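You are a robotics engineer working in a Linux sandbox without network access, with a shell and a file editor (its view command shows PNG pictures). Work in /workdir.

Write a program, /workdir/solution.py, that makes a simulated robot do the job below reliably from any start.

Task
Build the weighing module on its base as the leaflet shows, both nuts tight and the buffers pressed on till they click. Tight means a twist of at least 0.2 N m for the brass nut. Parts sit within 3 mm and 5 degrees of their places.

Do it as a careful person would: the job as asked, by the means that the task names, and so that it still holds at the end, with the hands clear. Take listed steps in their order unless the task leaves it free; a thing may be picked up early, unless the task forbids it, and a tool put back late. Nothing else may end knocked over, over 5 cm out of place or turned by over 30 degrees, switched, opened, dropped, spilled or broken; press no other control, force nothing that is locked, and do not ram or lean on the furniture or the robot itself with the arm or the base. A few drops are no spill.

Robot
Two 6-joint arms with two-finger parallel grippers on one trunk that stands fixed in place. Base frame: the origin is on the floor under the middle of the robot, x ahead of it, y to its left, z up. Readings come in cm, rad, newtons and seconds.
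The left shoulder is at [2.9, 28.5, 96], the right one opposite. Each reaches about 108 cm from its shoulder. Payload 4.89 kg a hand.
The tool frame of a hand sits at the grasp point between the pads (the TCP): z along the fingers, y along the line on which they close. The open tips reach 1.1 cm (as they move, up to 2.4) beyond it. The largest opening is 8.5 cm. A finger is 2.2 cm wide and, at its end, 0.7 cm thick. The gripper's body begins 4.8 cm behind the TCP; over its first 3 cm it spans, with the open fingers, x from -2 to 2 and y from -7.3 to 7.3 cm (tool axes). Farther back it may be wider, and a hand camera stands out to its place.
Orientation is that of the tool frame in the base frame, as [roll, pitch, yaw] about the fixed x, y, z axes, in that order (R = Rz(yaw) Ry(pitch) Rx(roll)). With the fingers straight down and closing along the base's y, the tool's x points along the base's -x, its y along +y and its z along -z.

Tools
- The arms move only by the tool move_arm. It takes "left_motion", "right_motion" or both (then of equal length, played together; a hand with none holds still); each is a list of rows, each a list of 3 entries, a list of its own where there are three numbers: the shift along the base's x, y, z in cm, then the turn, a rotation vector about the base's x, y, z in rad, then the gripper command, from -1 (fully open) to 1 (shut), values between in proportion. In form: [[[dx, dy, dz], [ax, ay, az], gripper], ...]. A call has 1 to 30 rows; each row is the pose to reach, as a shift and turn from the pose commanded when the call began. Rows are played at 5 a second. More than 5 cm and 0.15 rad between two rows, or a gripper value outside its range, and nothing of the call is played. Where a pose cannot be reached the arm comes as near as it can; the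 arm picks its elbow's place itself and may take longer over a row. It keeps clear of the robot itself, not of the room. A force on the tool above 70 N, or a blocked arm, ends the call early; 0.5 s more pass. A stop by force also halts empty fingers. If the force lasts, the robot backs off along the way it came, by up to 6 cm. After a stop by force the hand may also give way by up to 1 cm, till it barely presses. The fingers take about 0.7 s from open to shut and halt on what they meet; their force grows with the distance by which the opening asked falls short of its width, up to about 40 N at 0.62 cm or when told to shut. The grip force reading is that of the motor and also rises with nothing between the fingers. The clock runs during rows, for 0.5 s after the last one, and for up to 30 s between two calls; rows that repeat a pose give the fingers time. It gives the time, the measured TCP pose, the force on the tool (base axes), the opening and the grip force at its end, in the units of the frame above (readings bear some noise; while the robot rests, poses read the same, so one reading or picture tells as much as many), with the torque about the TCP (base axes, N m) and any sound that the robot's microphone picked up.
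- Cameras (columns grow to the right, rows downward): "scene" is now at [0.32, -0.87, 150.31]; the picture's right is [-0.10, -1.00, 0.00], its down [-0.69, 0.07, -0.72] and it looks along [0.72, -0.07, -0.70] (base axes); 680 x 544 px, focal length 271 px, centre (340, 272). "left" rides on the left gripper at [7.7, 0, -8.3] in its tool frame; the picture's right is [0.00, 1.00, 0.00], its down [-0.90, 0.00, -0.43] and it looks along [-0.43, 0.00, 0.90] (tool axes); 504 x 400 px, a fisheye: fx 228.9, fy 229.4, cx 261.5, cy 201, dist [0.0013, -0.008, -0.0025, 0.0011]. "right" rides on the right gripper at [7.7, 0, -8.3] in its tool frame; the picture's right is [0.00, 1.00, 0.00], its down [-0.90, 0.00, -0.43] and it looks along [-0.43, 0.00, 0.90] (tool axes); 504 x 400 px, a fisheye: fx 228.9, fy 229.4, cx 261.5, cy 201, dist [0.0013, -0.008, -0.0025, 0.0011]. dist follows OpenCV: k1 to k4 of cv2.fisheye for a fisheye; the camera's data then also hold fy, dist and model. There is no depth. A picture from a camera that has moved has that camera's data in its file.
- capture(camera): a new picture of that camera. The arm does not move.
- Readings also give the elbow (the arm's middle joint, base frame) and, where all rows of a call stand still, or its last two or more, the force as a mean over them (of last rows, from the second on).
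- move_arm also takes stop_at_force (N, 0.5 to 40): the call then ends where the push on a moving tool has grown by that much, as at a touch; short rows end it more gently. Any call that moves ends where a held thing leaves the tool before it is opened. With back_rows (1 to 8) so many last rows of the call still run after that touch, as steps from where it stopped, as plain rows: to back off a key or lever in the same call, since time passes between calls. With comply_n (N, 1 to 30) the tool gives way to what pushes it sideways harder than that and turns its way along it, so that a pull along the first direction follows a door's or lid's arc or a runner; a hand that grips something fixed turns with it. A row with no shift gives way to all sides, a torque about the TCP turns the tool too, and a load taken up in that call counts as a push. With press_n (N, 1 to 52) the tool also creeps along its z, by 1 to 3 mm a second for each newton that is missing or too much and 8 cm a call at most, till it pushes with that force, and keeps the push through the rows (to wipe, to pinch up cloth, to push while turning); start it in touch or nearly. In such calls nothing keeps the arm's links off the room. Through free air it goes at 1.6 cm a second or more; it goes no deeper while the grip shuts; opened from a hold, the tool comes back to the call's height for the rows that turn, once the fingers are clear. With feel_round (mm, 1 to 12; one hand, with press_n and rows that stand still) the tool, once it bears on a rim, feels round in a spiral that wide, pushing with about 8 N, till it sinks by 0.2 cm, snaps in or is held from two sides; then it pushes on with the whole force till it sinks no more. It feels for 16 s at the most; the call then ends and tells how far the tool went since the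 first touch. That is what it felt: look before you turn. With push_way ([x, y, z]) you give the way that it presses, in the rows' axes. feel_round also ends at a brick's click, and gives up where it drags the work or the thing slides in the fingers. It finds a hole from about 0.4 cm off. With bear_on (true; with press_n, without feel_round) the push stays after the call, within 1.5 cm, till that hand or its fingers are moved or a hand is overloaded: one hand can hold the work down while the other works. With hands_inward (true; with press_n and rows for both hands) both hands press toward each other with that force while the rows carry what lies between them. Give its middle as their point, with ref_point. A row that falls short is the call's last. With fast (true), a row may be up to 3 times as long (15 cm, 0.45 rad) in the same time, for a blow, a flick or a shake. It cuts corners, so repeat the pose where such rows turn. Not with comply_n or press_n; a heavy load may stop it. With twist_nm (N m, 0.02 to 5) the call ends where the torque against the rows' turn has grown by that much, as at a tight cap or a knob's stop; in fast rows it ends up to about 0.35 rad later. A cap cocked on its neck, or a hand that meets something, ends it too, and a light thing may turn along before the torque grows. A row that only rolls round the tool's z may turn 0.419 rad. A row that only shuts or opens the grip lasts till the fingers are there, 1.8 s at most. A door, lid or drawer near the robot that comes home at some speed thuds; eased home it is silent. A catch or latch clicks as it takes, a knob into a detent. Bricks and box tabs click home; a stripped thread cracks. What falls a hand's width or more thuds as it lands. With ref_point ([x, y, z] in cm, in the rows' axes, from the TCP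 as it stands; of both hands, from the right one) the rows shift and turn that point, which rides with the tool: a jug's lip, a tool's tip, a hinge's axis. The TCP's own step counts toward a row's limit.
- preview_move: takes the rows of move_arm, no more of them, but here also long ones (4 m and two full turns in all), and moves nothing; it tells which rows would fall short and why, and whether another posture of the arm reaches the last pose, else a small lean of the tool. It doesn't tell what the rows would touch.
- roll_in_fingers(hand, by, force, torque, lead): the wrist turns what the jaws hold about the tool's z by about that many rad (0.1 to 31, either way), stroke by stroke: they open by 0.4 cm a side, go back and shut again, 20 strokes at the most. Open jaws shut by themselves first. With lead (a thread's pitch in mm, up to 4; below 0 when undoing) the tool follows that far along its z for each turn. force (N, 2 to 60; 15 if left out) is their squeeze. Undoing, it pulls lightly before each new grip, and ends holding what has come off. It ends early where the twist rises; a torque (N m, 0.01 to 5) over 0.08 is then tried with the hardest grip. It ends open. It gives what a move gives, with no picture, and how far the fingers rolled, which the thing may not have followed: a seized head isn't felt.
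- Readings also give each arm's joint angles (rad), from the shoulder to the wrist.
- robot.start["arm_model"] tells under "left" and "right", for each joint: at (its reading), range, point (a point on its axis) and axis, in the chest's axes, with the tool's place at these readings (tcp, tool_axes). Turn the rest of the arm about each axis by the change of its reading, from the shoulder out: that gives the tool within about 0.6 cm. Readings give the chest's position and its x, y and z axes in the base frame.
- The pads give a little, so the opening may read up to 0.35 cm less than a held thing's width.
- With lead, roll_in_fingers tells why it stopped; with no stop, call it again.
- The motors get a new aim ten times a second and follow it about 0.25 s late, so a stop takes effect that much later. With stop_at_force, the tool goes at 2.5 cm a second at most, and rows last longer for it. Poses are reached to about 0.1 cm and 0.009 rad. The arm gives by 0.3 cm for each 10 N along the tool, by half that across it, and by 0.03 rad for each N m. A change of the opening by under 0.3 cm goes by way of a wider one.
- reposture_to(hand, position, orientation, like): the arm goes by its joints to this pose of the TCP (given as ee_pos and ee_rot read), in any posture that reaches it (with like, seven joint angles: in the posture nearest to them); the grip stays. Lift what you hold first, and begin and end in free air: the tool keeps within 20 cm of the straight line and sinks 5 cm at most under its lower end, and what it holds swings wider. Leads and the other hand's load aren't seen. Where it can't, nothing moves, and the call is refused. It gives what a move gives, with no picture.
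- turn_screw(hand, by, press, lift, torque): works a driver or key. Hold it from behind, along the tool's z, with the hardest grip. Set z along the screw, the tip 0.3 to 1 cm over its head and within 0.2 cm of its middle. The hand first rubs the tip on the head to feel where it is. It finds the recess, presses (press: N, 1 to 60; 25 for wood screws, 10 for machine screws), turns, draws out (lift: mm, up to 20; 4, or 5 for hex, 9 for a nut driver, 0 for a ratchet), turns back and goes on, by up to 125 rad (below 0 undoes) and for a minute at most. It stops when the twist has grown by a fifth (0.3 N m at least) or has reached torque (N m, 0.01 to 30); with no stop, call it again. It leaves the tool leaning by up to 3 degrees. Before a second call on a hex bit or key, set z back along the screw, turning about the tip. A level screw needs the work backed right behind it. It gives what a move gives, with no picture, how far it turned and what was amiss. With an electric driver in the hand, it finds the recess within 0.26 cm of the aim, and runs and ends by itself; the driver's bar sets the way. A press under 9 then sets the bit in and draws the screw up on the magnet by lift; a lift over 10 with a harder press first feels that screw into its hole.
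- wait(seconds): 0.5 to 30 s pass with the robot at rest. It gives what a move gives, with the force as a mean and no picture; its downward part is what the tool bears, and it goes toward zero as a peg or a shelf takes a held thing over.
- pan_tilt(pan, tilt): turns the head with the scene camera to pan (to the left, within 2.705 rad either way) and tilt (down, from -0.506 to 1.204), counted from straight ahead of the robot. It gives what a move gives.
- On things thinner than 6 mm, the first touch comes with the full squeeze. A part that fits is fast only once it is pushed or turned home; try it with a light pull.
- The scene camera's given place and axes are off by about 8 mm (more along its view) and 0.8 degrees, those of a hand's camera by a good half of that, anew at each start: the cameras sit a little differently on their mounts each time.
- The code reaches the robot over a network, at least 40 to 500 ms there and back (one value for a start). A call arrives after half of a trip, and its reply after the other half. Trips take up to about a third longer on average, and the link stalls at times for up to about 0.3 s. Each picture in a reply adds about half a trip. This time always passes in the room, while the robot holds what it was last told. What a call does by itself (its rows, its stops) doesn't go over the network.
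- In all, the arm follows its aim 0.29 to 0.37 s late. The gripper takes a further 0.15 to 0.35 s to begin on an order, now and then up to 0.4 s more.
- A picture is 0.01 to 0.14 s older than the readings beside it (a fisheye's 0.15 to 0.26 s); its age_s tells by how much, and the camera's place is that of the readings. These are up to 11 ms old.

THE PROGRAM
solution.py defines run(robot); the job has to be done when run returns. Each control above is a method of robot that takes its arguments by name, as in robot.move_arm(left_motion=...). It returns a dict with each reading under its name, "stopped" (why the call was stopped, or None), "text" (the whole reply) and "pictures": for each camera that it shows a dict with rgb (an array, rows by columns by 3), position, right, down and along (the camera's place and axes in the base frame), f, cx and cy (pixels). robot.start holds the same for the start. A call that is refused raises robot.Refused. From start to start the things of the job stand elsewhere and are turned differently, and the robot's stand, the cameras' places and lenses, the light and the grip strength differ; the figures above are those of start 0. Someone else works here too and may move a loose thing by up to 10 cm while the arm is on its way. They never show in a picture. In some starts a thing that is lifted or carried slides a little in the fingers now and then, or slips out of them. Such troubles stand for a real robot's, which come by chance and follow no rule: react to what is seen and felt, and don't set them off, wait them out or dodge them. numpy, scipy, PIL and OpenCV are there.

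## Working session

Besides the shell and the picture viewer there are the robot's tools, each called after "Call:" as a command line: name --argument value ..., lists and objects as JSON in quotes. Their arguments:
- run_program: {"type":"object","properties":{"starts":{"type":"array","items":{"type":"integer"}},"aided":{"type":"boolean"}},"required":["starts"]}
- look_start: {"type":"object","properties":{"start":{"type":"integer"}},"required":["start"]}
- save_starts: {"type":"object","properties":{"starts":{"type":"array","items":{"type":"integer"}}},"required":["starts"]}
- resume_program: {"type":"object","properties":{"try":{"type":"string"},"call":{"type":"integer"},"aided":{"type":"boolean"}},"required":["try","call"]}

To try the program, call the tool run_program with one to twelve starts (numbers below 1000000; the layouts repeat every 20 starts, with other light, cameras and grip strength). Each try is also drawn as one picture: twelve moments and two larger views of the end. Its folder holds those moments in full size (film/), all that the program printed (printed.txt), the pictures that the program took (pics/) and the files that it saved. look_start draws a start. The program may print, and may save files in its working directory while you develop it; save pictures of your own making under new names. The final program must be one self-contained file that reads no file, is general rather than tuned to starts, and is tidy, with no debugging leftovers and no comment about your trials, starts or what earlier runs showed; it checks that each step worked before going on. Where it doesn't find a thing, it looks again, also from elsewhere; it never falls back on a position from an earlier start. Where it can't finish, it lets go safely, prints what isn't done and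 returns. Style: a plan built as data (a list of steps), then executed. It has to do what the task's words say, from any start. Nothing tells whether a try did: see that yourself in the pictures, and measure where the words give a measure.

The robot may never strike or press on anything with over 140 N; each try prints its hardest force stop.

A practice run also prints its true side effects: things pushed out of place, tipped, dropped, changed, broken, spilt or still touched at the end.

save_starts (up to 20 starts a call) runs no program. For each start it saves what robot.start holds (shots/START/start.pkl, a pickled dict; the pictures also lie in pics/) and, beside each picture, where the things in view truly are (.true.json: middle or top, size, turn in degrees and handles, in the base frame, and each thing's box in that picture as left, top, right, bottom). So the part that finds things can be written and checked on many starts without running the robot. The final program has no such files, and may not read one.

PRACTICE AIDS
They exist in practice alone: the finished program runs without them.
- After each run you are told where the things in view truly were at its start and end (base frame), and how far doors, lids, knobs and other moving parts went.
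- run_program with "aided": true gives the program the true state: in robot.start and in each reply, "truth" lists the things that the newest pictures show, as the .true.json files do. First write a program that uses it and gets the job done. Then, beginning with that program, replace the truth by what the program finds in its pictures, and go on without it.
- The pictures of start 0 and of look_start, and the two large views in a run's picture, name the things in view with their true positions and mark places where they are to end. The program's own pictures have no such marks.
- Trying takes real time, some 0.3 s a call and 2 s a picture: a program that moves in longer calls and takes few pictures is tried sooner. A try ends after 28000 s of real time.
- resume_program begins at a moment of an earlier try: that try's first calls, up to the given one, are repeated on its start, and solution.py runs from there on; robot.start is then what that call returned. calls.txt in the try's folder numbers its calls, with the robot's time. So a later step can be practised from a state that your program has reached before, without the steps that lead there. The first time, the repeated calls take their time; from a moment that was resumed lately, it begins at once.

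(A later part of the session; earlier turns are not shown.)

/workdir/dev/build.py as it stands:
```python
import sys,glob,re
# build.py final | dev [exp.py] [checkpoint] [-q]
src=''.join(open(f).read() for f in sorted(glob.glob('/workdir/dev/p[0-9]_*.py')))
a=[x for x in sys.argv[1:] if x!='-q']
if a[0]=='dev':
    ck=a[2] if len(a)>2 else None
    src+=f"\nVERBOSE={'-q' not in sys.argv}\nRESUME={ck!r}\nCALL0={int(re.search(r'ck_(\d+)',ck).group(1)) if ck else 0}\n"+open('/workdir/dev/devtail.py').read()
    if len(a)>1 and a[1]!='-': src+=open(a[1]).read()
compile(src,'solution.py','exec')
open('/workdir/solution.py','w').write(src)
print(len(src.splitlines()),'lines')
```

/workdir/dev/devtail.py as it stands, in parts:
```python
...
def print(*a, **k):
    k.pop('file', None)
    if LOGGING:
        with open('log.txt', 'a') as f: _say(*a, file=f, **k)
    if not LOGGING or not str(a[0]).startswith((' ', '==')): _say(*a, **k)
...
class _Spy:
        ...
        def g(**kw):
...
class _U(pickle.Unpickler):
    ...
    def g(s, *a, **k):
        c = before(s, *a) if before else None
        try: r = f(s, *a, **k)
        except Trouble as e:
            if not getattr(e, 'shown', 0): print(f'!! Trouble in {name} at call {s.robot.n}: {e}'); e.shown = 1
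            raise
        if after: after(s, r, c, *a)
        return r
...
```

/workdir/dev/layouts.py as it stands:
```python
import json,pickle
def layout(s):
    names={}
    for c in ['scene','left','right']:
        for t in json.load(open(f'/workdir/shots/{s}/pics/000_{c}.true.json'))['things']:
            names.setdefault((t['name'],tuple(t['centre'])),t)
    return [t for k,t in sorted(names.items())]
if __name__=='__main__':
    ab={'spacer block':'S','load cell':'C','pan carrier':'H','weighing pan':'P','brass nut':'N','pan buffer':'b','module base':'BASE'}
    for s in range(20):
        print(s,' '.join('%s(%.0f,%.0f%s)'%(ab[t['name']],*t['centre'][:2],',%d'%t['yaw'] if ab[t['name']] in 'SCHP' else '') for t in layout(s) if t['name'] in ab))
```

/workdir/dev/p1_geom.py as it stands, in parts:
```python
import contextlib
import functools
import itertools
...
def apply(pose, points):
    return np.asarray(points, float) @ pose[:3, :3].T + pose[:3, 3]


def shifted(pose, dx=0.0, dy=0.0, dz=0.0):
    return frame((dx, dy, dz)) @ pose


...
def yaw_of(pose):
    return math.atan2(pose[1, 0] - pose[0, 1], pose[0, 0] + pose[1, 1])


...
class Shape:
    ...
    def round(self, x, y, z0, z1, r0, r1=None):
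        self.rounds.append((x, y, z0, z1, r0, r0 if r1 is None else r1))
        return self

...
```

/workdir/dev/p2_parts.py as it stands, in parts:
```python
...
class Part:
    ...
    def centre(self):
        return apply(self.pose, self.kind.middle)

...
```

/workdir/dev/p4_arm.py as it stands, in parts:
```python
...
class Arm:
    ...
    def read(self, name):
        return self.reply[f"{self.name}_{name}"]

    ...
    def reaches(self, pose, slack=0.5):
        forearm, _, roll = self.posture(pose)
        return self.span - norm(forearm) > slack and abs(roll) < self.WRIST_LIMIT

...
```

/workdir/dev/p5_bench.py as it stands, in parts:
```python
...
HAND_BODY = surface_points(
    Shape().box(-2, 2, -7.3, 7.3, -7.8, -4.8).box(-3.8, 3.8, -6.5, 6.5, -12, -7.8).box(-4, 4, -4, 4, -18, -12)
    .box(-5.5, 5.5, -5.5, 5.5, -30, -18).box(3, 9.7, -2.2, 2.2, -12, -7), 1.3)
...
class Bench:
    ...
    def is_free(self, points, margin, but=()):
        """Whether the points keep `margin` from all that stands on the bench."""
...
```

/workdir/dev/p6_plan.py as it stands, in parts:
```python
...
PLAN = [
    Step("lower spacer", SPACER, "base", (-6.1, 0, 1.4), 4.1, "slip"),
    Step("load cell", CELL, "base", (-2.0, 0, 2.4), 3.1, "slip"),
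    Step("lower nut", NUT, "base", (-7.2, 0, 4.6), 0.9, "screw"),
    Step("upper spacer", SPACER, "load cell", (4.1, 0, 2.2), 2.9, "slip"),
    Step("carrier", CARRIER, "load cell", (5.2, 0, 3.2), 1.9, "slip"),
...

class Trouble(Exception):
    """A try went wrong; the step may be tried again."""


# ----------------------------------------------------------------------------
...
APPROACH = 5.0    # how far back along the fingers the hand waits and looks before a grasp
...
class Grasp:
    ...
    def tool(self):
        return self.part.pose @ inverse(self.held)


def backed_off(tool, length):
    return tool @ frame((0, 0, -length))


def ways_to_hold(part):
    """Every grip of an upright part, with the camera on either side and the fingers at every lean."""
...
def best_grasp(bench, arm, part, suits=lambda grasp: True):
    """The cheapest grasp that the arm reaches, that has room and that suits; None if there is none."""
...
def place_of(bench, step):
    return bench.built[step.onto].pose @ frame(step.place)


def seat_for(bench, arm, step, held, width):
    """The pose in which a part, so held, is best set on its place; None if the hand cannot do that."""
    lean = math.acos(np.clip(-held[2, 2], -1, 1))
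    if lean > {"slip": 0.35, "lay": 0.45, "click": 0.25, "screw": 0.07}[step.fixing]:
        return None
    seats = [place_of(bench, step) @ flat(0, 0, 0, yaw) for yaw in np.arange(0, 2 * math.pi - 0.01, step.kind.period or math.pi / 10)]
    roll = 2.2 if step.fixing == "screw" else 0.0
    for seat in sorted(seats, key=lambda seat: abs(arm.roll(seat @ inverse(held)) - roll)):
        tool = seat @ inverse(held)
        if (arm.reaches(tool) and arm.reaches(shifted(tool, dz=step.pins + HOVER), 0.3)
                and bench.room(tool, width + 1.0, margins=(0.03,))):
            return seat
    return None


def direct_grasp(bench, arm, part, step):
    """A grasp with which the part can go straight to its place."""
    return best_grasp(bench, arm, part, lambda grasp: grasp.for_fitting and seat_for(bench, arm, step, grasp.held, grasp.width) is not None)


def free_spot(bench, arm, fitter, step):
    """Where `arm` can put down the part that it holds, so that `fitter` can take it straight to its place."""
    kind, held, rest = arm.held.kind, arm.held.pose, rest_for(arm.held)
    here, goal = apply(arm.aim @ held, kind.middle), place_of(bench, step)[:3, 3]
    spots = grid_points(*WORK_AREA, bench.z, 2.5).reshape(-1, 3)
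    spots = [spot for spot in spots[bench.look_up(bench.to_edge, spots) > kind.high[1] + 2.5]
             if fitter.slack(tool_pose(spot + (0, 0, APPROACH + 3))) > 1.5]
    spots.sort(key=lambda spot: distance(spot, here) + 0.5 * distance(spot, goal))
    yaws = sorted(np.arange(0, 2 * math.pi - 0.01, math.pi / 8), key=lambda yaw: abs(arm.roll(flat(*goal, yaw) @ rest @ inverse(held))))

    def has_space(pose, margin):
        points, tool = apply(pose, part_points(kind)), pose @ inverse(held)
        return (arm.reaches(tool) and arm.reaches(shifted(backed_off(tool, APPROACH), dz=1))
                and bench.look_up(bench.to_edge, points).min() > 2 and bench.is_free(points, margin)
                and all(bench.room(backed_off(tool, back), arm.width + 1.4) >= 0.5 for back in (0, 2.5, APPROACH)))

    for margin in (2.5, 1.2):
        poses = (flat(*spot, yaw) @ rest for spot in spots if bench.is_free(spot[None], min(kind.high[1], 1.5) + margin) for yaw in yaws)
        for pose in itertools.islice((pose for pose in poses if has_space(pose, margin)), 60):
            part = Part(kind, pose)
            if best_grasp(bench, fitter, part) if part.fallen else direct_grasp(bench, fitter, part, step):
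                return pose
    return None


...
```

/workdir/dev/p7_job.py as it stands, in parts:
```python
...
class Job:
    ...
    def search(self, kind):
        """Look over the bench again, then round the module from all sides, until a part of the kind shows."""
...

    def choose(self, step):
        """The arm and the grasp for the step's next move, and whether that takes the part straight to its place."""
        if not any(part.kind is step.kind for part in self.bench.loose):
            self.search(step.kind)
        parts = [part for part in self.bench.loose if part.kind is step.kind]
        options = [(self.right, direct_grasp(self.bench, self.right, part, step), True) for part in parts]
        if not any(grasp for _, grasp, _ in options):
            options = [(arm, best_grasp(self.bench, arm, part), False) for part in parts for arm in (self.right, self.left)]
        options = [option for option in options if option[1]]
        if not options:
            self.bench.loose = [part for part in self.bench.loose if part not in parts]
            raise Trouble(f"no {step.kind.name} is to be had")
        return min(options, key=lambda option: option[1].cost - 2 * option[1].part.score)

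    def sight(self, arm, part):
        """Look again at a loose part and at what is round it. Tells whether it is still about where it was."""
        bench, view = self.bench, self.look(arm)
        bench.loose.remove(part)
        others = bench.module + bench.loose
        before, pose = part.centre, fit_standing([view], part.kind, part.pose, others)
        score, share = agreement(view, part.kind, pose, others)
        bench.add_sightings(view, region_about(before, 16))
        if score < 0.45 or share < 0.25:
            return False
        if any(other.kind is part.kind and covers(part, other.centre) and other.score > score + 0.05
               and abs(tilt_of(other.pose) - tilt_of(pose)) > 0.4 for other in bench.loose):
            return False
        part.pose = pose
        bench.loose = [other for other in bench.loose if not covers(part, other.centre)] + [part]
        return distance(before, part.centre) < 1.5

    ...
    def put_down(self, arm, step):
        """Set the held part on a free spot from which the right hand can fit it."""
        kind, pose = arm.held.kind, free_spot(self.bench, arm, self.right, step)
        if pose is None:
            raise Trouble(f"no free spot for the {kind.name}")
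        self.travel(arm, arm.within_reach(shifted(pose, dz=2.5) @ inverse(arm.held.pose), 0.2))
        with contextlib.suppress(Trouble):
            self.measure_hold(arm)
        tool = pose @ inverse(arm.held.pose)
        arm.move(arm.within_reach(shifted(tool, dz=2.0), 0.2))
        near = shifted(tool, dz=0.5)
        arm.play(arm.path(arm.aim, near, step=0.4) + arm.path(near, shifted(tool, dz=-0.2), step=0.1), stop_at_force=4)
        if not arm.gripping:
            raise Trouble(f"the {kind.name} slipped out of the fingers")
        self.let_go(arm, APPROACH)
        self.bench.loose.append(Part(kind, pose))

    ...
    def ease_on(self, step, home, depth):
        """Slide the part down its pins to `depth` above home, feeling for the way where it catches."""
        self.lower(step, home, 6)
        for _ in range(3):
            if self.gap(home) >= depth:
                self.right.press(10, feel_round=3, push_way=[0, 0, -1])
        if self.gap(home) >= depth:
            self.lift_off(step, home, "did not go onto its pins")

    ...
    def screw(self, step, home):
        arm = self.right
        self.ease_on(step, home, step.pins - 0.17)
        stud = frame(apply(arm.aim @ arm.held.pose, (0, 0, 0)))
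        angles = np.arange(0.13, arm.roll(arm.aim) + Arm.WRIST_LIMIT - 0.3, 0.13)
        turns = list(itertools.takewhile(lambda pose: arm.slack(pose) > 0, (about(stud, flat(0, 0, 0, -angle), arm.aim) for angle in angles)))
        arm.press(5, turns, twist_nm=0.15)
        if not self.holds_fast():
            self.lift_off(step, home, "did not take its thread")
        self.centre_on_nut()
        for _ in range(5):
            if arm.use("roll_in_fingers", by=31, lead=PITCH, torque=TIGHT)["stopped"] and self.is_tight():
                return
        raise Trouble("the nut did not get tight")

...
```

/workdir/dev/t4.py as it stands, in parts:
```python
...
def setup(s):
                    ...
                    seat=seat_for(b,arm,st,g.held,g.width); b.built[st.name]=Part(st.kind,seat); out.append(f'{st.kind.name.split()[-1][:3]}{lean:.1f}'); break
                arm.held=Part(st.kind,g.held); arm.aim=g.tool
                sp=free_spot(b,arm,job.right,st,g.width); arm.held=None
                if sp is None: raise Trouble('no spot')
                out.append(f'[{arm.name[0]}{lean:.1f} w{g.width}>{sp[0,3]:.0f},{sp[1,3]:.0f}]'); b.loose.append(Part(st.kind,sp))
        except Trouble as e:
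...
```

```bash
cd /workdir/dev; sed -i 's/free_spot(b,arm,job.right,st,g.width)/free_spot(b,arm,job.right,st)/; s/arm.aim=g.tool$/arm.aim=g.tool; arm.width=g.width/' t4.py; python t4.py
```

```text
0 blo0.0 cel0.0 nut0.0 blo0.3 [l0.0 w1.6>80,8] car0.0 nut0.0 buf0.0 buf0.0 buf0.0 [l0.2 w1.78>83,3] buf0.0 pan0.0 1s
1 blo0.0 cel0.0 nut0.0 blo0.0 [l0.0 w3.0>80,8] car0.0 [r0.1 w2.65>96,-44] nut0.0 buf0.0 buf0.0 buf0.0 buf0.0 pan0.0 2s
2 blo0.0 cel0.0 nut0.0 blo0.0 [l0.0 w3.0>80,8] car0.0 [r0.2 w2.65>86,-27] nut0.0 buf0.0 buf0.0 buf0.0 buf0.0 pan0.0 1s
3 blo0.0 cel0.0 nut0.0 [l0.0 w3.0>73,3] blo0.0 car0.0 [r0.1 w2.65>93,-32] nut0.0 buf0.0 buf0.0 buf0.0 FAIL(buffer 4: no pan buffer is to be had) pan0.0 1s
4 blo0.0 cel0.0 nut0.0 [l0.1 w3.0>83,6] blo0.0 [l0.0 w3.0>80,8] car0.0 nut0.0 buf0.0 buf0.0 buf0.0 buf0.0 pan0.0 1s
5 blo0.0 cel0.0 nut0.0 blo0.3 [l0.0 w3.0>80,8] car0.0 nut0.0 buf0.0 buf0.0 buf0.0 buf0.0 pan0.0 1s
6 blo0.0 cel0.0 nut0.0 blo0.0 [l0.0 w3.0>83,3] car0.0 nut0.0 buf0.0 buf0.0 buf0.0 buf0.1 pan0.0 1s
7 blo0.0 cel0.0 nut0.0 blo0.0 [l0.0 w3.0>80,8] car0.0 [r0.2 w2.65>86,-27] nut0.0 buf0.0 buf0.0 buf0.0 buf0.0 pan0.0 1s
8 blo0.0 cel0.0 nut0.0 blo0.0 car0.2 nut0.0 buf0.0 buf0.0 buf0.2 [r0.3 w1.78>86,-2] buf0.0 pan0.0 1s
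9 blo0.0 cel0.0 nut0.0 [l0.0 w3.0>80,8] blo0.0 [l0.0 w3.0>83,6] car0.0 nut0.0 buf0.0 buf0.0 buf0.0 buf0.0 pan0.0 1s
10 [l0.0 w3.0>80,8] blo0.0 cel0.0 nut0.0 [r0.4 w3.0>83,6] blo0.0 [l0.0 w3.0>80,8] car0.0 nut0.0 buf0.0 buf0.0 buf0.0 buf0.0 pan0.0 1s
11 blo0.2 cel0.0 nut0.0 [r0.4 w3.0>73,-12] blo0.0 car0.0 nut0.0 buf0.0 buf0.0 buf0.0 buf0.0 pan0.0 1s
12 blo0.1 cel0.0 nut0.0 blo0.2 [l0.2 w3.0>83,6] car0.0 nut0.0 buf0.0 buf0.0 buf0.2 [r0.4 w1.78>96,-30] buf0.0 pan0.0 1s
13 blo0.0 cel0.0 nut0.0 blo0.0 [l0.4 w3.0>86,-2] car0.0 nut0.0 buf0.0 buf0.0 buf0.0 [r0.4 w1.78>96,-37] buf0.0 pan0.0 1s
14 blo0.0 cel0.0 nut0.0 blo0.0 car0.3 nut0.0 buf0.0 buf0.0 buf0.0 buf0.0 pan0.0 1s
15 blo0.0 cel0.0 nut0.0 [r0.6 w3.0>83,6] blo0.0 [l0.0 w3.0>80,8] car0.0 nut0.0 buf0.0 buf0.0 buf0.0 buf0.0 pan0.0 1s
16 blo0.0 cel0.0 nut0.0 [r0.4 w3.0>83,6] blo0.0 [l0.0 w3.0>80,8] car0.0 nut0.0 buf0.0 buf0.0 buf0.0 buf0.0 pan0.0 1s
17 blo0.2 cel0.0 nut0.0 blo0.2 [l0.4 w3.0>80,8] car0.0 nut0.0 buf0.0 buf0.0 buf0.0 buf0.0 pan0.0 1s
18 blo0.3 cel0.0 nut0.0 [l0.3 w3.0>83,6] blo0.0 [l0.0 w3.0>80,8] car0.0 nut0.0 buf0.0 buf0.0 buf0.0 buf0.0 pan0.0 1s
19 blo0.0 cel0.0 nut0.0 blo0.0 [l0.0 w3.0>80,8] car0.0 [r0.3 w2.65>93,-27] nut0.0 buf0.0 buf0.0 buf0.0 buf0.0 pan0.0 1s
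```

```bash
cd /workdir/dev; python - <<'E'
exec(open('t4.py').read().split("if __name__")[0])
job=setup(3); b=job.bench
print(b.built['base'].centre)
for p in b.loose: print(p.kind.name,p.centre.round(1),round(math.degrees(yaw_of(p.pose))), [None if (g:=best_grasp(b,a,p)) is None else round(g.cost,1) for a in (job.right,job.left)])
import json
for t in layout(3): print(t['name'],t['centre'],end='; ')
E
```

```text
[ 85.2  -16.    76.95]
brass nut [ 67.9 -19.2  74.8] 50 [0.0, 0.0]
brass nut [ 96.2 -18.2  74.8] 13 [0.4, None]
load cell [69.7 11.7 76.6] 120 [0.2, 0.1]
pan buffer [ 68.4 -40.9  75.6] -12 [0.0, 2.2]
pan buffer [74.4 -9.4 75.6] -61 [0.0, 0.0]
pan buffer [ 94.9 -42.8  75.6] 149 [0.0, None]
pan buffer [ 99.6 -10.1  75.6] -158 [1.2, None]
pan carrier [82.8  3.9 75. ] 98 [0.2, 0.2]
spacer block [68.6 -1.2 74.5] -139 [0.0, 0.2]
spacer block [92.4 13.4 74.5] 103 [2.5, 0.2]
weighing pan [ 82.8 -43.6  75. ] 167 [0.0, None]
brass nut [67.9, -19.2, 74.8]; brass nut [96.2, -18.2, 74.8]; green plug [77.9, -70.1, 74.7]; load cell [69.7, 11.7, 76.5]; module base [85.2, -16.0, 76.7]; pan buffer [68.4, -40.9, 75.5]; pan buffer [74.4, -9.4, 75.5]; pan buffer [94.9, -42.8, 75.5]; pan buffer [99.6, -10.1, 75.5]; pan carrier [82.8, 3.9, 74.9]; red plug [74.0, -75.1, 74.7]; spacer block [68.6, -1.2, 74.5]; spacer block [92.4, 13.4, 74.5]; weighing pan [82.8, -43.6, 75.0]; white plug [70.1, -70.1, 74.7]; yellow plug [66.2, -75.1, 74.7]; 
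```

```bash
cd /workdir/dev; python - <<'E'
exec(open('t4.py').read().split("if __name__")[0])
job=setup(3); b=job.bench; arm=job.right
p=[p for p in b.loose if p.centre[0]>99][0]; b.loose=[p]
for st in PLAN[:-1]:
    b.built[st.name]=Part(st.kind,place_of(b,st)); g=best_grasp(b,arm,p); print(st.name,g and (round(g.cost,1),g.tool[:3,2].round(2),g.tool[:3,0].round(2)))
for g in ways_to_hold(p):
    if arm.reaches(g.tool) and arm.reaches(shifted(backed_off(g.tool, APPROACH), dz=1)) and g.cost<1.9:
        body=apply(g.tool,HAND_BODY); t=b.to_tall; b.to_tall=None; f=b.is_free(body,0.6); b.to_tall=t
        bb=b.built; b.built={}; f2=b.is_free(body,0.6); b.built=bb
        print(g.tool[:3,2].round(2),g.tool[:3,0].round(2),'module free',f,'leaflet free',f2)
E
```

```text
lower spacer (1.2, array([ 0.29,  0.02, -0.96]), array([-0.95, -0.07, -0.3 ]))
load cell (1.2, array([ 0.29,  0.02, -0.96]), array([-0.95, -0.07, -0.3 ]))
lower nut (1.2, array([ 0.29,  0.02, -0.96]), array([-0.95, -0.07, -0.3 ]))
upper spacer (1.2, array([ 0.29,  0.02, -0.96]), array([-0.95, -0.07, -0.3 ]))
carrier (3.1, array([ 0.4 ,  0.34, -0.85]), array([0.65, 0.55, 0.52]))
upper nut (3.1, array([ 0.4 ,  0.34, -0.85]), array([0.65, 0.55, 0.52]))
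buffer 1 (3.1, array([ 0.4 ,  0.34, -0.85]), array([0.65, 0.55, 0.52]))
buffer 2 (3.1, array([ 0.4 ,  0.34, -0.85]), array([0.65, 0.55, 0.52]))
buffer 3 None
buffer 4 None
[ 0.27  0.11 -0.96] [-0.89 -0.36 -0.3 ] module free False leaflet free True
[ 0.38  0.15 -0.91] [-0.85 -0.34 -0.41] module free False leaflet free True
[ 0.31  0.26 -0.91] [0.7  0.59 0.41] module free True leaflet free False
[ 0.31  0.26 -0.91] [-0.7  -0.59 -0.41] module free False leaflet free True
[ 0.22  0.35 -0.91] [0.48 0.77 0.41] module free True leaflet free False
[ 0.22  0.35 -0.91] [-0.48 -0.77 -0.41] module free True leaflet free False
[ 0.4  -0.1  -0.91] [-0.89  0.22 -0.41] module free False leaflet free True
[ 0.4  -0.1  -0.91] [ 0.89 -0.22  0.41] module free False leaflet free False
[ 0.29  0.02 -0.96] [-0.95 -0.07 -0.3 ] module free False leaflet free True
[ 0.41  0.03 -0.91] [-0.91 -0.06 -0.41] module free False leaflet free True
```

```bash
cd /workdir/dev; python - <<'E'
s=open('p1_geom.py').read().replace("import functools","import copy\nimport functools"); open('p1_geom.py','w').write(s)
s=open('p6_plan.py').read()
s=s.replace(''']


class Trouble''',''']
LAST_STEP = {step.kind: step for step in PLAN}


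class Trouble''')
s=s.replace('''def seat_for(''','''def foreseen(bench, step):
    """The bench as it will be when the step's turn has come."""
    later, turn = copy.copy(bench), PLAN.index(step)
    later.built = dict(bench.built)
    later.loose = [part for part in bench.loose if PLAN.index(LAST_STEP[part.kind]) >= turn]
    for earlier in PLAN[:turn]:
        later.built.setdefault(earlier.name, Part(earlier.kind, place_of(later, earlier)))
    return later


def seat_for(''')
s=s.replace('''    here, goal = apply(arm.aim @ held, kind.middle), place_of(bench, step)[:3, 3]
''','''    later = foreseen(bench, step)
    here, goal = apply(arm.aim @ held, kind.middle), place_of(later, step)[:3, 3]
''')
s=s.replace("if best_grasp(bench, fitter, part) if part.fallen else direct_grasp(bench, fitter, part, step):","if best_grasp(bench, fitter, part) if part.fallen else direct_grasp(later, fitter, part, step):")
open('p6_plan.py','w').write(s)
s=open('p7_job.py').read()
a=s.index("    def choose("); b=s.index("    def sight(")
s=s[:a]+'''    def choose(self, step):
        """The arm and the grasp for the step's next move, and whether that takes the part straight to its place.

        A part that the growing module would shut in is moved first.
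        """
        bench, arms = self.bench, (self.right, self.left)

        def moves(parts):
            return [(arm, grasp, False) for part in parts for arm in arms if (grasp := best_grasp(bench, arm, part))]

        if not any(part.kind is step.kind for part in bench.loose):
            self.search(step.kind)
        parts = [part for part in bench.loose if part.kind is step.kind]
        shut_in = [part for part in bench.loose if part.score > 0.65 and LAST_STEP[part.kind].name not in bench.built
                   and not any(best_grasp(foreseen(bench, LAST_STEP[part.kind]), arm, part) for arm in arms)]
        options = (moves(shut_in)
                   or [(self.right, grasp, True) for part in parts if (grasp := direct_grasp(bench, self.right, part, step))]
                   or moves(parts))
        if not options:
            bench.loose = [part for part in bench.loose if part not in parts]
            raise Trouble(f"no {step.kind.name} is to be had")
        return min(options, key=lambda option: option[1].cost - 2 * option[1].part.score)

'''+s[b:]
s=s.replace('''        kind, pose = arm.held.kind, free_spot(self.bench, arm, self.right, step)
''','''        kind = arm.held.kind
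        pose = free_spot(self.bench, arm, self.right, step if step.kind is kind else LAST_STEP[kind])
''')
open('p7_job.py','w').write(s)
s=open('t4.py').read()
s=s.replace("range(3)","range(5)").replace("arm.held=Part(st.kind,g.held)","arm.held=Part(g.part.kind,g.held)").replace("job.right,st)","job.right,st if st.kind is g.part.kind else LAST_STEP[g.part.kind])").replace("b.loose.append(Part(st.kind,sp))","b.loose.append(Part(g.part.kind,sp))")
open('t4.py','w').write(s)
E
python t4.py 3 8 12 13 0 19; python build.py dev
```

```text
3 [r0.3 w1.78>96,-30] blo0.0 cel0.0 nut0.0 [l0.0 w3.0>73,3] blo0.0 car0.0 [r0.1 w2.65>90,-32] nut0.0 buf0.0 buf0.0 buf0.0 buf0.0 pan0.0 3s
8 blo0.0 cel0.0 nut0.0 blo0.0 car0.2 nut0.0 buf0.0 buf0.0 buf0.2 [r0.3 w1.78>86,-2] buf0.0 pan0.0 2s
12 blo0.1 cel0.0 nut0.0 blo0.2 [l0.2 w3.0>83,6] car0.0 nut0.0 buf0.0 buf0.0 buf0.2 [r0.4 w1.78>96,-30] buf0.0 pan0.0 3s
13 blo0.0 cel0.0 nut0.0 blo0.0 [l0.4 w3.0>86,-2] car0.0 nut0.0 buf0.0 buf0.0 buf0.0 [r0.4 w1.78>96,-37] buf0.0 pan0.0 3s
0 blo0.0 cel0.0 nut0.0 blo0.3 [l0.0 w1.6>80,8] car0.0 nut0.0 buf0.0 buf0.0 buf0.0 [l0.2 w1.78>83,3] buf0.0 pan0.0 2s
19 blo0.0 cel0.0 nut0.0 blo0.0 [l0.0 w3.0>80,8] car0.0 [r0.3 w2.65>93,-27] nut0.0 buf0.0 buf0.0 buf0.0 buf0.0 pan0.0 3s
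1728 lines
```

Call:
run_program --starts '[7,12,3]' --aided true

```text
start 7: the program ran to its end; ended at 2096 s after 637 calls; force stops 0; side effects: none; picture: runs/016_start7/film.png
truly, at the start (base frame, cm): spacer block middle [70.0, -30.5, 74.5], turned 149.0 degrees; load cell middle [74.5, 6.7, 76.5], turned 94.0 degrees; spacer block middle [68.7, -12.4, 74.5], turned 1.0 degrees; pan carrier middle [91.2, 9.5, 74.9], turned -82.0 degrees; weighing pan middle [86.8, -41.1, 75.0], turned 95.0 degrees; brass nut middle [96.1, -8.0, 74.8], turned 147.0 degrees; brass nut middle [66.7, -41.1, 74.8], turned 168.0 degrees; pan buffer middle [68.0, -25.2, 75.5], turned -111.0 degrees; pan buffer middle [69.2, -17.3, 75.5], turned -173.0 degrees; pan buffer middle [90.2, -24.4, 75.5], turned 154.0 degrees; pan buffer middle [77.2, -43.3, 75.5], turned -11.0 degrees; module base middle [85.2, -11.0, 76.7], turned -90.0 degrees; white plug middle [70.1, -65.0, 74.7], turned -90.0 degrees; yellow plug middle [66.2, -70.0, 74.7], turned -90.0 degrees
truly, at the end (base frame, cm): spacer block middle [85.2, -4.8, 75.9], turned -90.0 degrees; load cell middle [74.7, 7.0, 75.5], turned 22.0 degrees; spacer block middle [68.7, -12.4, 74.5], turned 1.0 degrees; pan carrier middle [91.2, 9.5, 74.9], turned -82.0 degrees; weighing pan middle [86.8, -41.1, 75.0], turned 95.0 degrees; brass nut middle [96.1, -8.0, 74.8], turned 147.0 degrees; brass nut middle [66.7, -41.1, 74.8], turned 168.0 degrees; pan buffer middle [65.8, -18.7, 75.5], turned -115.0 degrees; pan buffer middle [69.2, -17.3, 75.5], turned -173.0 degrees; pan buffer middle [90.2, -24.4, 75.5], turned 154.0 degrees; pan buffer middle [77.2, -43.3, 75.5], turned -11.0 degrees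; white plug middle [70.1, -65.0, 74.7], turned -90.0 degrees; yellow plug middle [66.2, -70.0, 74.7], turned -90.0 degrees; green plug middle [77.9, -65.0, 74.7], turned -90.0 degrees; red plug middle [74.0, -70.0, 74.7], turned -90.0 degrees
!! Trouble in travel at call 71: the hand was stopped on its way: stopped in row 17 (right hand): the held thing left the tool; the commanded pose is now the measured one
load cell: the hand was stopped on its way: stopped in row 17 (right hand): the held thing left the tool; the commanded pose is now the measured one
!! Trouble in fetch at call 188: the load cell could not be fetched
load cell: the load cell could not be fetched
!! Trouble in fetch at call 300: the load cell could not be fetched
load cell: the load cell could not be fetched
!! Trouble in fetch at call 412: the load cell could not be fetched
load cell: the load cell could not be fetched
!! Trouble in fetch at call 524: the load cell could not be fetched
load cell: the load cell could not be fetched
!! Trouble in fetch at call 636: the load cell could not be fetched
load cell: the load cell could not be fetched
calls 637 pictures 264 cpu 442 real 2605

start 12: the program ran to its end; ended at 2335 s after 664 calls; force stops 0; side effects: none; picture: runs/016_start12/film.png
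truly, at the start (base frame, cm): spacer block middle [75.9, -9.8, 74.5], turned 97.0 degrees; load cell middle [74.3, 18.1, 76.5], turned 142.0 degrees; spacer block middle [84.4, 11.5, 74.5], turned 2.0 degrees; pan carrier middle [98.1, 17.9, 74.9], turned 134.0 degrees; weighing pan middle [82.6, -45.4, 75.0], turned -44.0 degrees; brass nut middle [73.4, -29.4, 74.8], turned -118.0 degrees; brass nut middle [75.0, -20.8, 74.8], turned 103.0 degrees; pan buffer middle [89.7, -24.8, 75.5], turned -120.0 degrees; pan buffer middle [80.6, -18.1, 75.5], turned -31.0 degrees; pan buffer middle [80.2, -30.5, 75.5], turned -137.0 degrees; pan buffer middle [104.8, -26.0, 75.5], turned 56.0 degrees; white plug middle [75.1, -65.0, 74.7], turned -90.0 degrees; yellow plug middle [71.2, -70.0, 74.7], turned -90.0 degrees; green plug middle [82.9, -65.0, 74.7], turned -90.0 degrees; red plug middle [79.0, -70.0, 74.7], turned -90.0 degrees; blue plug middle [86.8, -70.0, 74.7], turned -90.0 degrees
truly, at the end (base frame, cm): spacer block middle [90.2, -5.0, 75.9], turned -89.0 degrees; load cell middle [71.5, 14.8, 75.5], turned 143.0 degrees; spacer block middle [84.4, 11.5, 74.5], turned 2.0 degrees; pan carrier middle [98.1, 17.9, 74.9], turned 134.0 degrees; weighing pan middle [82.6, -45.4, 75.0], turned -44.0 degrees; brass nut middle [73.4, -29.4, 74.8], turned -118.0 degrees; brass nut middle [75.0, -20.8, 74.8], turned 103.0 degrees; pan buffer middle [89.7, -24.8, 75.5], turned -120.0 degrees; pan buffer middle [80.6, -18.1, 75.5], turned -31.0 degrees; pan buffer middle [80.2, -30.5, 75.5], turned -137.0 degrees; pan buffer middle [104.8, -26.0, 75.5], turned 56.0 degrees; white plug middle [75.1, -65.0, 74.7], turned -90.0 degrees; yellow plug middle [71.2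, -70.0, 74.7], turned -90.0 degrees; red plug middle [79.0, -70.0, 74.7], turned -90.0 degrees
!! Trouble in travel at call 71: the hand was stopped on its way: stopped in row 8 (right hand): the held thing left the tool; the commanded pose is now the measured one
load cell: the hand was stopped on its way: stopped in row 8 (right hand): the held thing left the tool; the commanded pose is now the measured one
!! Trouble in fetch at call 183: the load cell could not be fetched
load cell: the load cell could not be fetched
!! Trouble in fetch at call 303: the load cell could not be fetched
load cell: the load cell could not be fetched
!! Trouble in fetch at call 423: the load cell could not be fetched
load cell: the load cell could not be fetched
!! Trouble in fetch at call 543: the load cell could not be fetched
load cell: the load cell could not be fetched
!! Trouble in fetch at call 663: the load cell could not be fetched
load cell: the load cell could not be fetched
calls 664 pictures 259 cpu 439 real 2787

start 3: the program ran to its end; ended at 1312 s after 497 calls; force stops 0; side effects: tb green lead a was pushed out of place; tb blue lead a was pushed out of place; picture: runs/016_start3/film.png
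truly, at the start (base frame, cm): spacer block middle [92.4, 13.4, 74.5], turned 103.0 degrees; load cell middle [69.7, 11.7, 76.5], turned 120.0 degrees; spacer block middle [68.6, -1.2, 74.5], turned -139.0 degrees; pan carrier middle [82.8, 3.9, 74.9], turned 98.0 degrees; weighing pan middle [82.8, -43.6, 75.0], turned 167.0 degrees; brass nut middle [96.2, -18.2, 74.8], turned 13.0 degrees; brass nut middle [67.9, -19.2, 74.8], turned 50.0 degrees; pan buffer middle [99.6, -10.1, 75.5], turned -158.0 degrees; pan buffer middle [74.4, -9.4, 75.5], turned -61.0 degrees; pan buffer middle [94.9, -42.8, 75.5], turned 149.0 degrees; pan buffer middle [68.4, -40.9, 75.5], turned -12.0 degrees; white plug middle [70.1, -70.1, 74.7], turned -90.0 degrees; yellow plug middle [66.2, -75.1, 74.7], turned -90.0 degrees; green plug middle [77.9, -70.1, 74.7], turned -90.0 degrees; red plug middle [74.0, -75.1, 74.7], turned -90.0 degrees; module base middle [85.2, -16.0, 76.7], turned -90.0 degrees
truly, at the end (base frame, cm): spacer block middle [85.0, -18.2, 79.1], turned -90.0 degrees; load cell middle [85.0, -14.1, 78.9], turned -90.0 degrees; spacer block middle [85.0, -10.0, 75.9], turned -89.0 degrees; pan carrier middle [84.9, -19.2, 80.5], turned 90.0 degrees; weighing pan middle [78.5, -64.7, 75.0], turned -98.0 degrees; brass nut middle [84.9, -19.3, 81.4], turned 109.0 degrees; brass nut middle [85.0, -8.8, 79.4], turned 164.0 degrees; pan buffer middle [80.3, -14.2, 82.3], turned -153.0 degrees; pan buffer middle [89.4, -14.2, 82.1], turned -56.0 degrees; pan buffer middle [89.4, -24.2, 82.1], turned 163.0 degrees; pan buffer middle [80.4, -24.3, 82.1], turned 11.0 degrees; white plug middle [70.1, -70.1, 74.7], turned -90.0 degrees; yellow plug middle [66.2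, -75.1, 74.7], turned -90.0 degrees; red plug middle [74.0, -75.1, 74.7], turned -90.0 degrees
!! Trouble in click at call 326: the pan buffer did not click
buffer 4: the pan buffer did not click
!! Trouble in track_base at call 371: the base is not where it was
pan: the base is not where it was
!! Trouble in track_base at call 399: the base is not where it was
pan: the base is not where it was
!! Trouble in track_base at call 428: the base is not where it was
pan: the base is not where it was
!! Trouble in track_base at call 458: the base is not where it was
pan: the base is not where it was
calls 497 pictures 133 cpu 67 real 1989
```

```bash
cd /workdir; cat > dev/log.sh <<'E'
#!/bin/bash
# log.sh run_start [pattern] [width]
r=${1%%_*}; s=${1##*_}
cat /workdir/runs/$(printf %03d $r)_start$s/log.txt | grep -v '^     TEXT *$' | grep -v 'TEXT stopped in row [0-9]* (right hand): the force on the tool changed' | sed -E "s/move_arm //; s/; the commanded pose.*//; s/'stop_at_force'/saf/; s/the force on the tool changed by as much as was asked/FORCE/g; s/ \((right|left) hand\)//g; s/stopped in row/row/g; s/, 'push_way': \[0, 0, -1\]//; s/it sank and bears again, or is held from two sides/SANK/g" | grep -E "${2:-.}" | cut -c1-${3:-300}
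E
dev/log.sh 16_7 . 220 | sed -n '/== lower spacer/,/\[82\]/p'
```

```text
== lower spacer (checkpoint 39)
  choose right direct spacer block (70.02,-30.46,74.02) yaw 148.8 tilt 0.0 cost 0.08 lean 0.00 w 3.0 open 4.8
  [40] t=109.8 l n=28  p=[51.91, 46.22, 100.04] r=[3.14, 0.0, -3.141] F=[-0.25, 0.28, 0.01] M=[0.0, 0.02, 0.0] w=8.55 g=0.0  
  [41] t=113.8 r n=16  p=[70.07, -30.61, 81.41] r=[3.138, 0.0, 2.6] F=[0.37, -0.29, -0.48] M=[0.01, 0.01, 0.01] w=8.47 g=0.1  
  [42] t=115.7 r n=2  p=[70.07, -30.61, 81.42] r=[3.138, 0.0, 2.6] F=[0.29, -0.01, -0.06] M=[0.02, 0.0, 0.0] w=4.81 g=0.1  
  [43] look right for sight
  truth spacer block [70.0, -30.5, 74.5] yaw 149.0 tilt 0
  sight True (70.07,-30.48,74.02) yaw 148.5 tilt 0.0
  [44] t=118.0 r n=3  p=[70.07, -30.48, 81.49] r=[3.138, 0.0, 2.592] F=[0.09, -0.09, 0.2] M=[-0.01, -0.02, 0.03] w=4.81 g=0.0  
  [45] t=122.0 r n=16 {saf: 8} p=[70.12, -30.38, 76.54] r=[3.138, 0.0, 2.592] F=[-0.01, 0.0, -0.16] M=[-0.01, -0.01, 0.02] w=4.81 g=0.0  
  [46] look right for sight
  truth spacer block [70.0, -30.5, 74.5] yaw 149.0 tilt 0
  sight True (70.10,-30.50,74.02) yaw 148.6 tilt 0.0
  [47] t=124.6 r n=2  p=[70.13, -30.37, 76.56] r=[3.138, 0.0, 2.592] F=[0.21, 0.07, 0.23] M=[0.04, 0.01, 0.0] w=2.99 g=41.0  
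  [48] t=126.4 r n=5  p=[70.17, -30.37, 78.63] r=[3.138, 0.0, 2.592] F=[0.16, 0.28, 0.01] M=[-0.03, -0.01, -0.02] w=2.99 g=40.4  
  pick True 2.99
== line_up lower spacer (checkpoint 48)
  [49] t=131.5 r n=21  p=[85.16, -4.89, 84.01] r=[-3.138, 0.005, -1.574] F=[0.2, -0.03, -0.05] M=[0.02, -0.01, 0.03] w=2.99 g=41.2  
  [50] look right for measure_hold
  truth spacer block [85.1, -4.9, 81.9] yaw -90.0 tilt 0
  hold moved [-0.026  0.042  0.01 ] [ 0.    -0.001  0.   ] agree 0.92 0.74 centre [85.05 -4.79 81.96]
  [51] t=133.3 r n=3  p=[85.15, -4.89, 82.86] r=[-3.14, -0.004, -1.574] F=[-0.07, -0.02, -0.44] M=[-0.03, 0.02, 0.05] w=2.99 g=41.2  
  [52] look right for measure_hold
  truth spacer block [85.2, -4.9, 80.8] yaw -90.0 tilt 0
  hold moved [-0.006  0.004  0.003] [ 0.    -0.001  0.001] agree 0.92 0.74 centre [85.06 -4.8  80.82]
  [53] t=135.1 r n=3  p=[85.21, -5.01, 82.52] r=[-3.14, -0.003, -1.566] F=[-0.13, 0.02, -0.44] M=[0.01, -0.01, 0.0] w=2.99 g=41.3  
  [54] t=138.7 r n=26 {saf: 6} p=[85.13, -5.01, 80.76] r=[-3.14, -0.002, -1.566] F=[-0.5, 0.3, 1.4] M=[0.06, 0.04, 0.0] w=2.99 g=41.0 row 15: FORCE
  lower gap 2.81
  [55] t=144.0 r n=2 {'press_n': 10, 'feel_round': 3} p=[85.19, -4.85, 77.96] r=[-3.14, -0.002, -1.564] F=[-0.44, 0.49, 4.96] M=[-0.01, 0.01, 0.03] w=2.99 g=40.6 row 2: SANK
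     TEXT the right tool went since the first touch: [0.07, 0.15, -2.79] | row 2: SANK
  [56] t=145.4 r n=3 {saf: 6} p=[85.19, -4.85, 77.96] r=[-3.14, -0.002, -1.572] F=[0.26, -0.03, -0.06] M=[0.01, 0.01, 0.0] w=2.99 g=40.7  
  [57] t=146.7 r n=5 {saf: 3} p=[85.19, -4.85, 77.96] r=[-3.14, -0.002, -1.572] F=[-0.4, -0.9, 1.1] M=[0.01, -0.03, -0.01] w=2.99 g=40.7 row 3: FORCE
  fitted, off home [0.006 0.117 0.007] [-0.    -0.002 -0.002]
  [58] t=148.3 r n=2  p=[85.19, -4.85, 77.96] r=[-3.14, -0.002, -1.572] F=[0.01, 0.1, 0.25] M=[0.04, -0.02, 0.05] w=4.23 g=0.1  
  [59] t=150.5 r n=7  p=[85.23, -4.85, 85.14] r=[-3.14, -0.002, -1.572] F=[-0.01, 0.01, 0.23] M=[0.01, -0.01, -0.04] w=4.23 g=0.0  
  [60] look right for inspect
  truth spacer block [85.2, -4.8, 75.9] yaw -90.0 tilt 0
  [61] t=155.0 r n=16  p=[88.04, -4.69, 85.91] r=[3.136, 0.0, -3.073] F=[-0.07, -0.19, 0.07] M=[0.0, 0.01, 0.02] w=4.23 g=0.0  
  [62] look right for look_from
  truth spacer block [85.2, -4.8, 75.9] yaw -90.0 tilt 0
  inspect lower spacer err (-0.06,-0.03,0.19) yaw 0.2 tilt 0.0 [0.92 0.86 0.82 0.9 ] in base frame (-6.16,-0.03,1.40) yaw 0.2 tilt 0.0 world (85.11,-4.83,75.42) yaw -89.8 tilt 0.0
== load cell (checkpoint 62)
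  choose right direct load cell (74.39,6.68,74.02) yaw 94.5 tilt 0.0 cost 0.18 lean 0.00 w 3.0 open 4.8
  [63] t=159.8 r n=17  p=[74.5, 6.56, 81.7] r=[3.14, 0.0, -1.491] F=[0.13, -0.06, -0.08] M=[-0.05, -0.03, -0.04] w=4.23 g=0.0  
  [64] t=161.4 r n=2  p=[74.5, 6.56, 81.71] r=[3.14, 0.0, -1.491] F=[0.08, 0.1, 0.07] M=[-0.01, 0.02, 0.01] w=4.83 g=0.0  
  [65] look right for sight
  truth load cell [74.5, 6.7, 76.5] yaw 94.0 tilt 0
  sight True (74.39,6.75,74.02) yaw 94.0 tilt 0.0
  [66] t=163.8 r n=3  p=[74.4, 6.67, 81.73] r=[3.14, 0.0, -1.499] F=[-0.05, 0.13, 0.03] M=[0.0, 0.0, 0.01] w=4.83 g=0.0  
  [67] t=167.8 r n=16 {saf: 8} p=[74.36, 6.8, 76.57] r=[3.14, 0.0, -1.499] F=[0.07, -0.1, -0.13] M=[0.02, 0.0, -0.01] w=4.83 g=0.1  
  [68] look right for sight
  truth load cell [74.5, 6.7, 76.5] yaw 94.0 tilt 0
  sight True (74.34,6.76,74.02) yaw 94.1 tilt 0.0
  [69] t=170.4 r n=2  p=[74.36, 6.81, 76.59] r=[3.14, 0.0, -1.497] F=[0.1, -0.09, 0.3] M=[-0.2, 0.02, -0.02] w=3.0 g=41.0  
  [70] t=172.2 r n=5  p=[74.33, 6.87, 78.58] r=[3.14, 0.0, -1.499] F=[-0.19, -0.13, -1.75] M=[0.01, 0.02, 0.01] w=3.0 g=40.3  
  pick True 3.0
== line_up load cell (checkpoint 70)
  [71] t=176.1 r n=23  p=[79.81, -1.06, 84.16] r=[-3.14, 0.002, -3.135] F=[-0.5, -0.3, 0.2] M=[-0.02, -0.03, 0.03] w=0.01 g=27.8 row 17: the held thing left the tool
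     TEXT row 17: the held thing left the tool
!! Trouble in travel at call 71: the hand was stopped on its way: row 17: the held thing left the tool
load cell: the hand was stopped on its way: row 17: the held thing left the tool
  [72] t=177.7 r n=4  p=[79.71, -1.19, 89.09] r=[-3.14, 0.002, -3.129] F=[-0.33, 0.64, 0.03] M=[-0.02, 0.03, -0.03] w=0.01 g=28.4  
  [73] t=180.0 r n=2  p=[79.71, -1.18, 89.07] r=[-3.14, 0.0, -3.129] F=[0.1, -0.01, 0.01] M=[0.03, -0.02, 0.02] w=8.52 g=0.0  
  [74] t=181.8 r n=5  p=[80.76, -1.14, 91.83] r=[-3.14, 0.002, -3.138] F=[0.2, 0.04, 0.17] M=[-0.02, 0.02, 0.01] w=8.52 g=0.0  
  [75] look right for look_from
  truth 
  loose: buffer (90.2,-24.4) 0 s0.85; pan (86.5,-41.3) 94 s0.66; buffer (77.2,-43.3) -0 s0.82; nut (66.7,-41.3) -0 s0.92; carrier (91.3,9.6) 97 s0.89; block (68.7,-12.4) 0 s0.72; nut (96.2,-8.0) -0 s0.96; buffer (69.2,-1
  [76] t=189.1 r n=24  p=[52.07, -46.24, 100.17] r=[-3.14, 0.002, -3.138] F=[-0.12, -0.57, -0.06] M=[-0.02, 0.0, -0.03] w=8.52 g=0.0  
  [77] t=194.5 l n=23  p=[80.1, -0.05, 98.73] r=[3.141, 0.0, -3.141] F=[0.31, -0.19, -0.04] M=[0.0, 0.04, 0.02] w=8.55 g=0.0  
  [78] look left for look_from
  truth load cell [74.7, 7.0, 75.5] yaw 22.0 tilt 90
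  [79] t=197.8 l n=11  p=[80.09, 19.2, 98.6] r=[3.14, 0.0, -3.141] F=[0.33, -0.16, 0.09] M=[0.01, 0.01, -0.01] w=8.55 g=0.0  
  [80] look left for look_from
  truth 
  [81] t=202.5 l n=18  p=[52.02, 46.3, 100.11] r=[3.14, 0.0, -3.141] F=[-0.41, 0.57, -0.25] M=[0.0, -0.01, -0.02] w=8.55 g=0.1  
  [82] t=207.2 r n=19  p=[80.17, -12.55, 98.68] r=[3.138, -0.002, -3.138] F=[0.13, 0.37, -0.26] M=[0.01, -0.01, 0.03] w=8.52 g=0.1  
```

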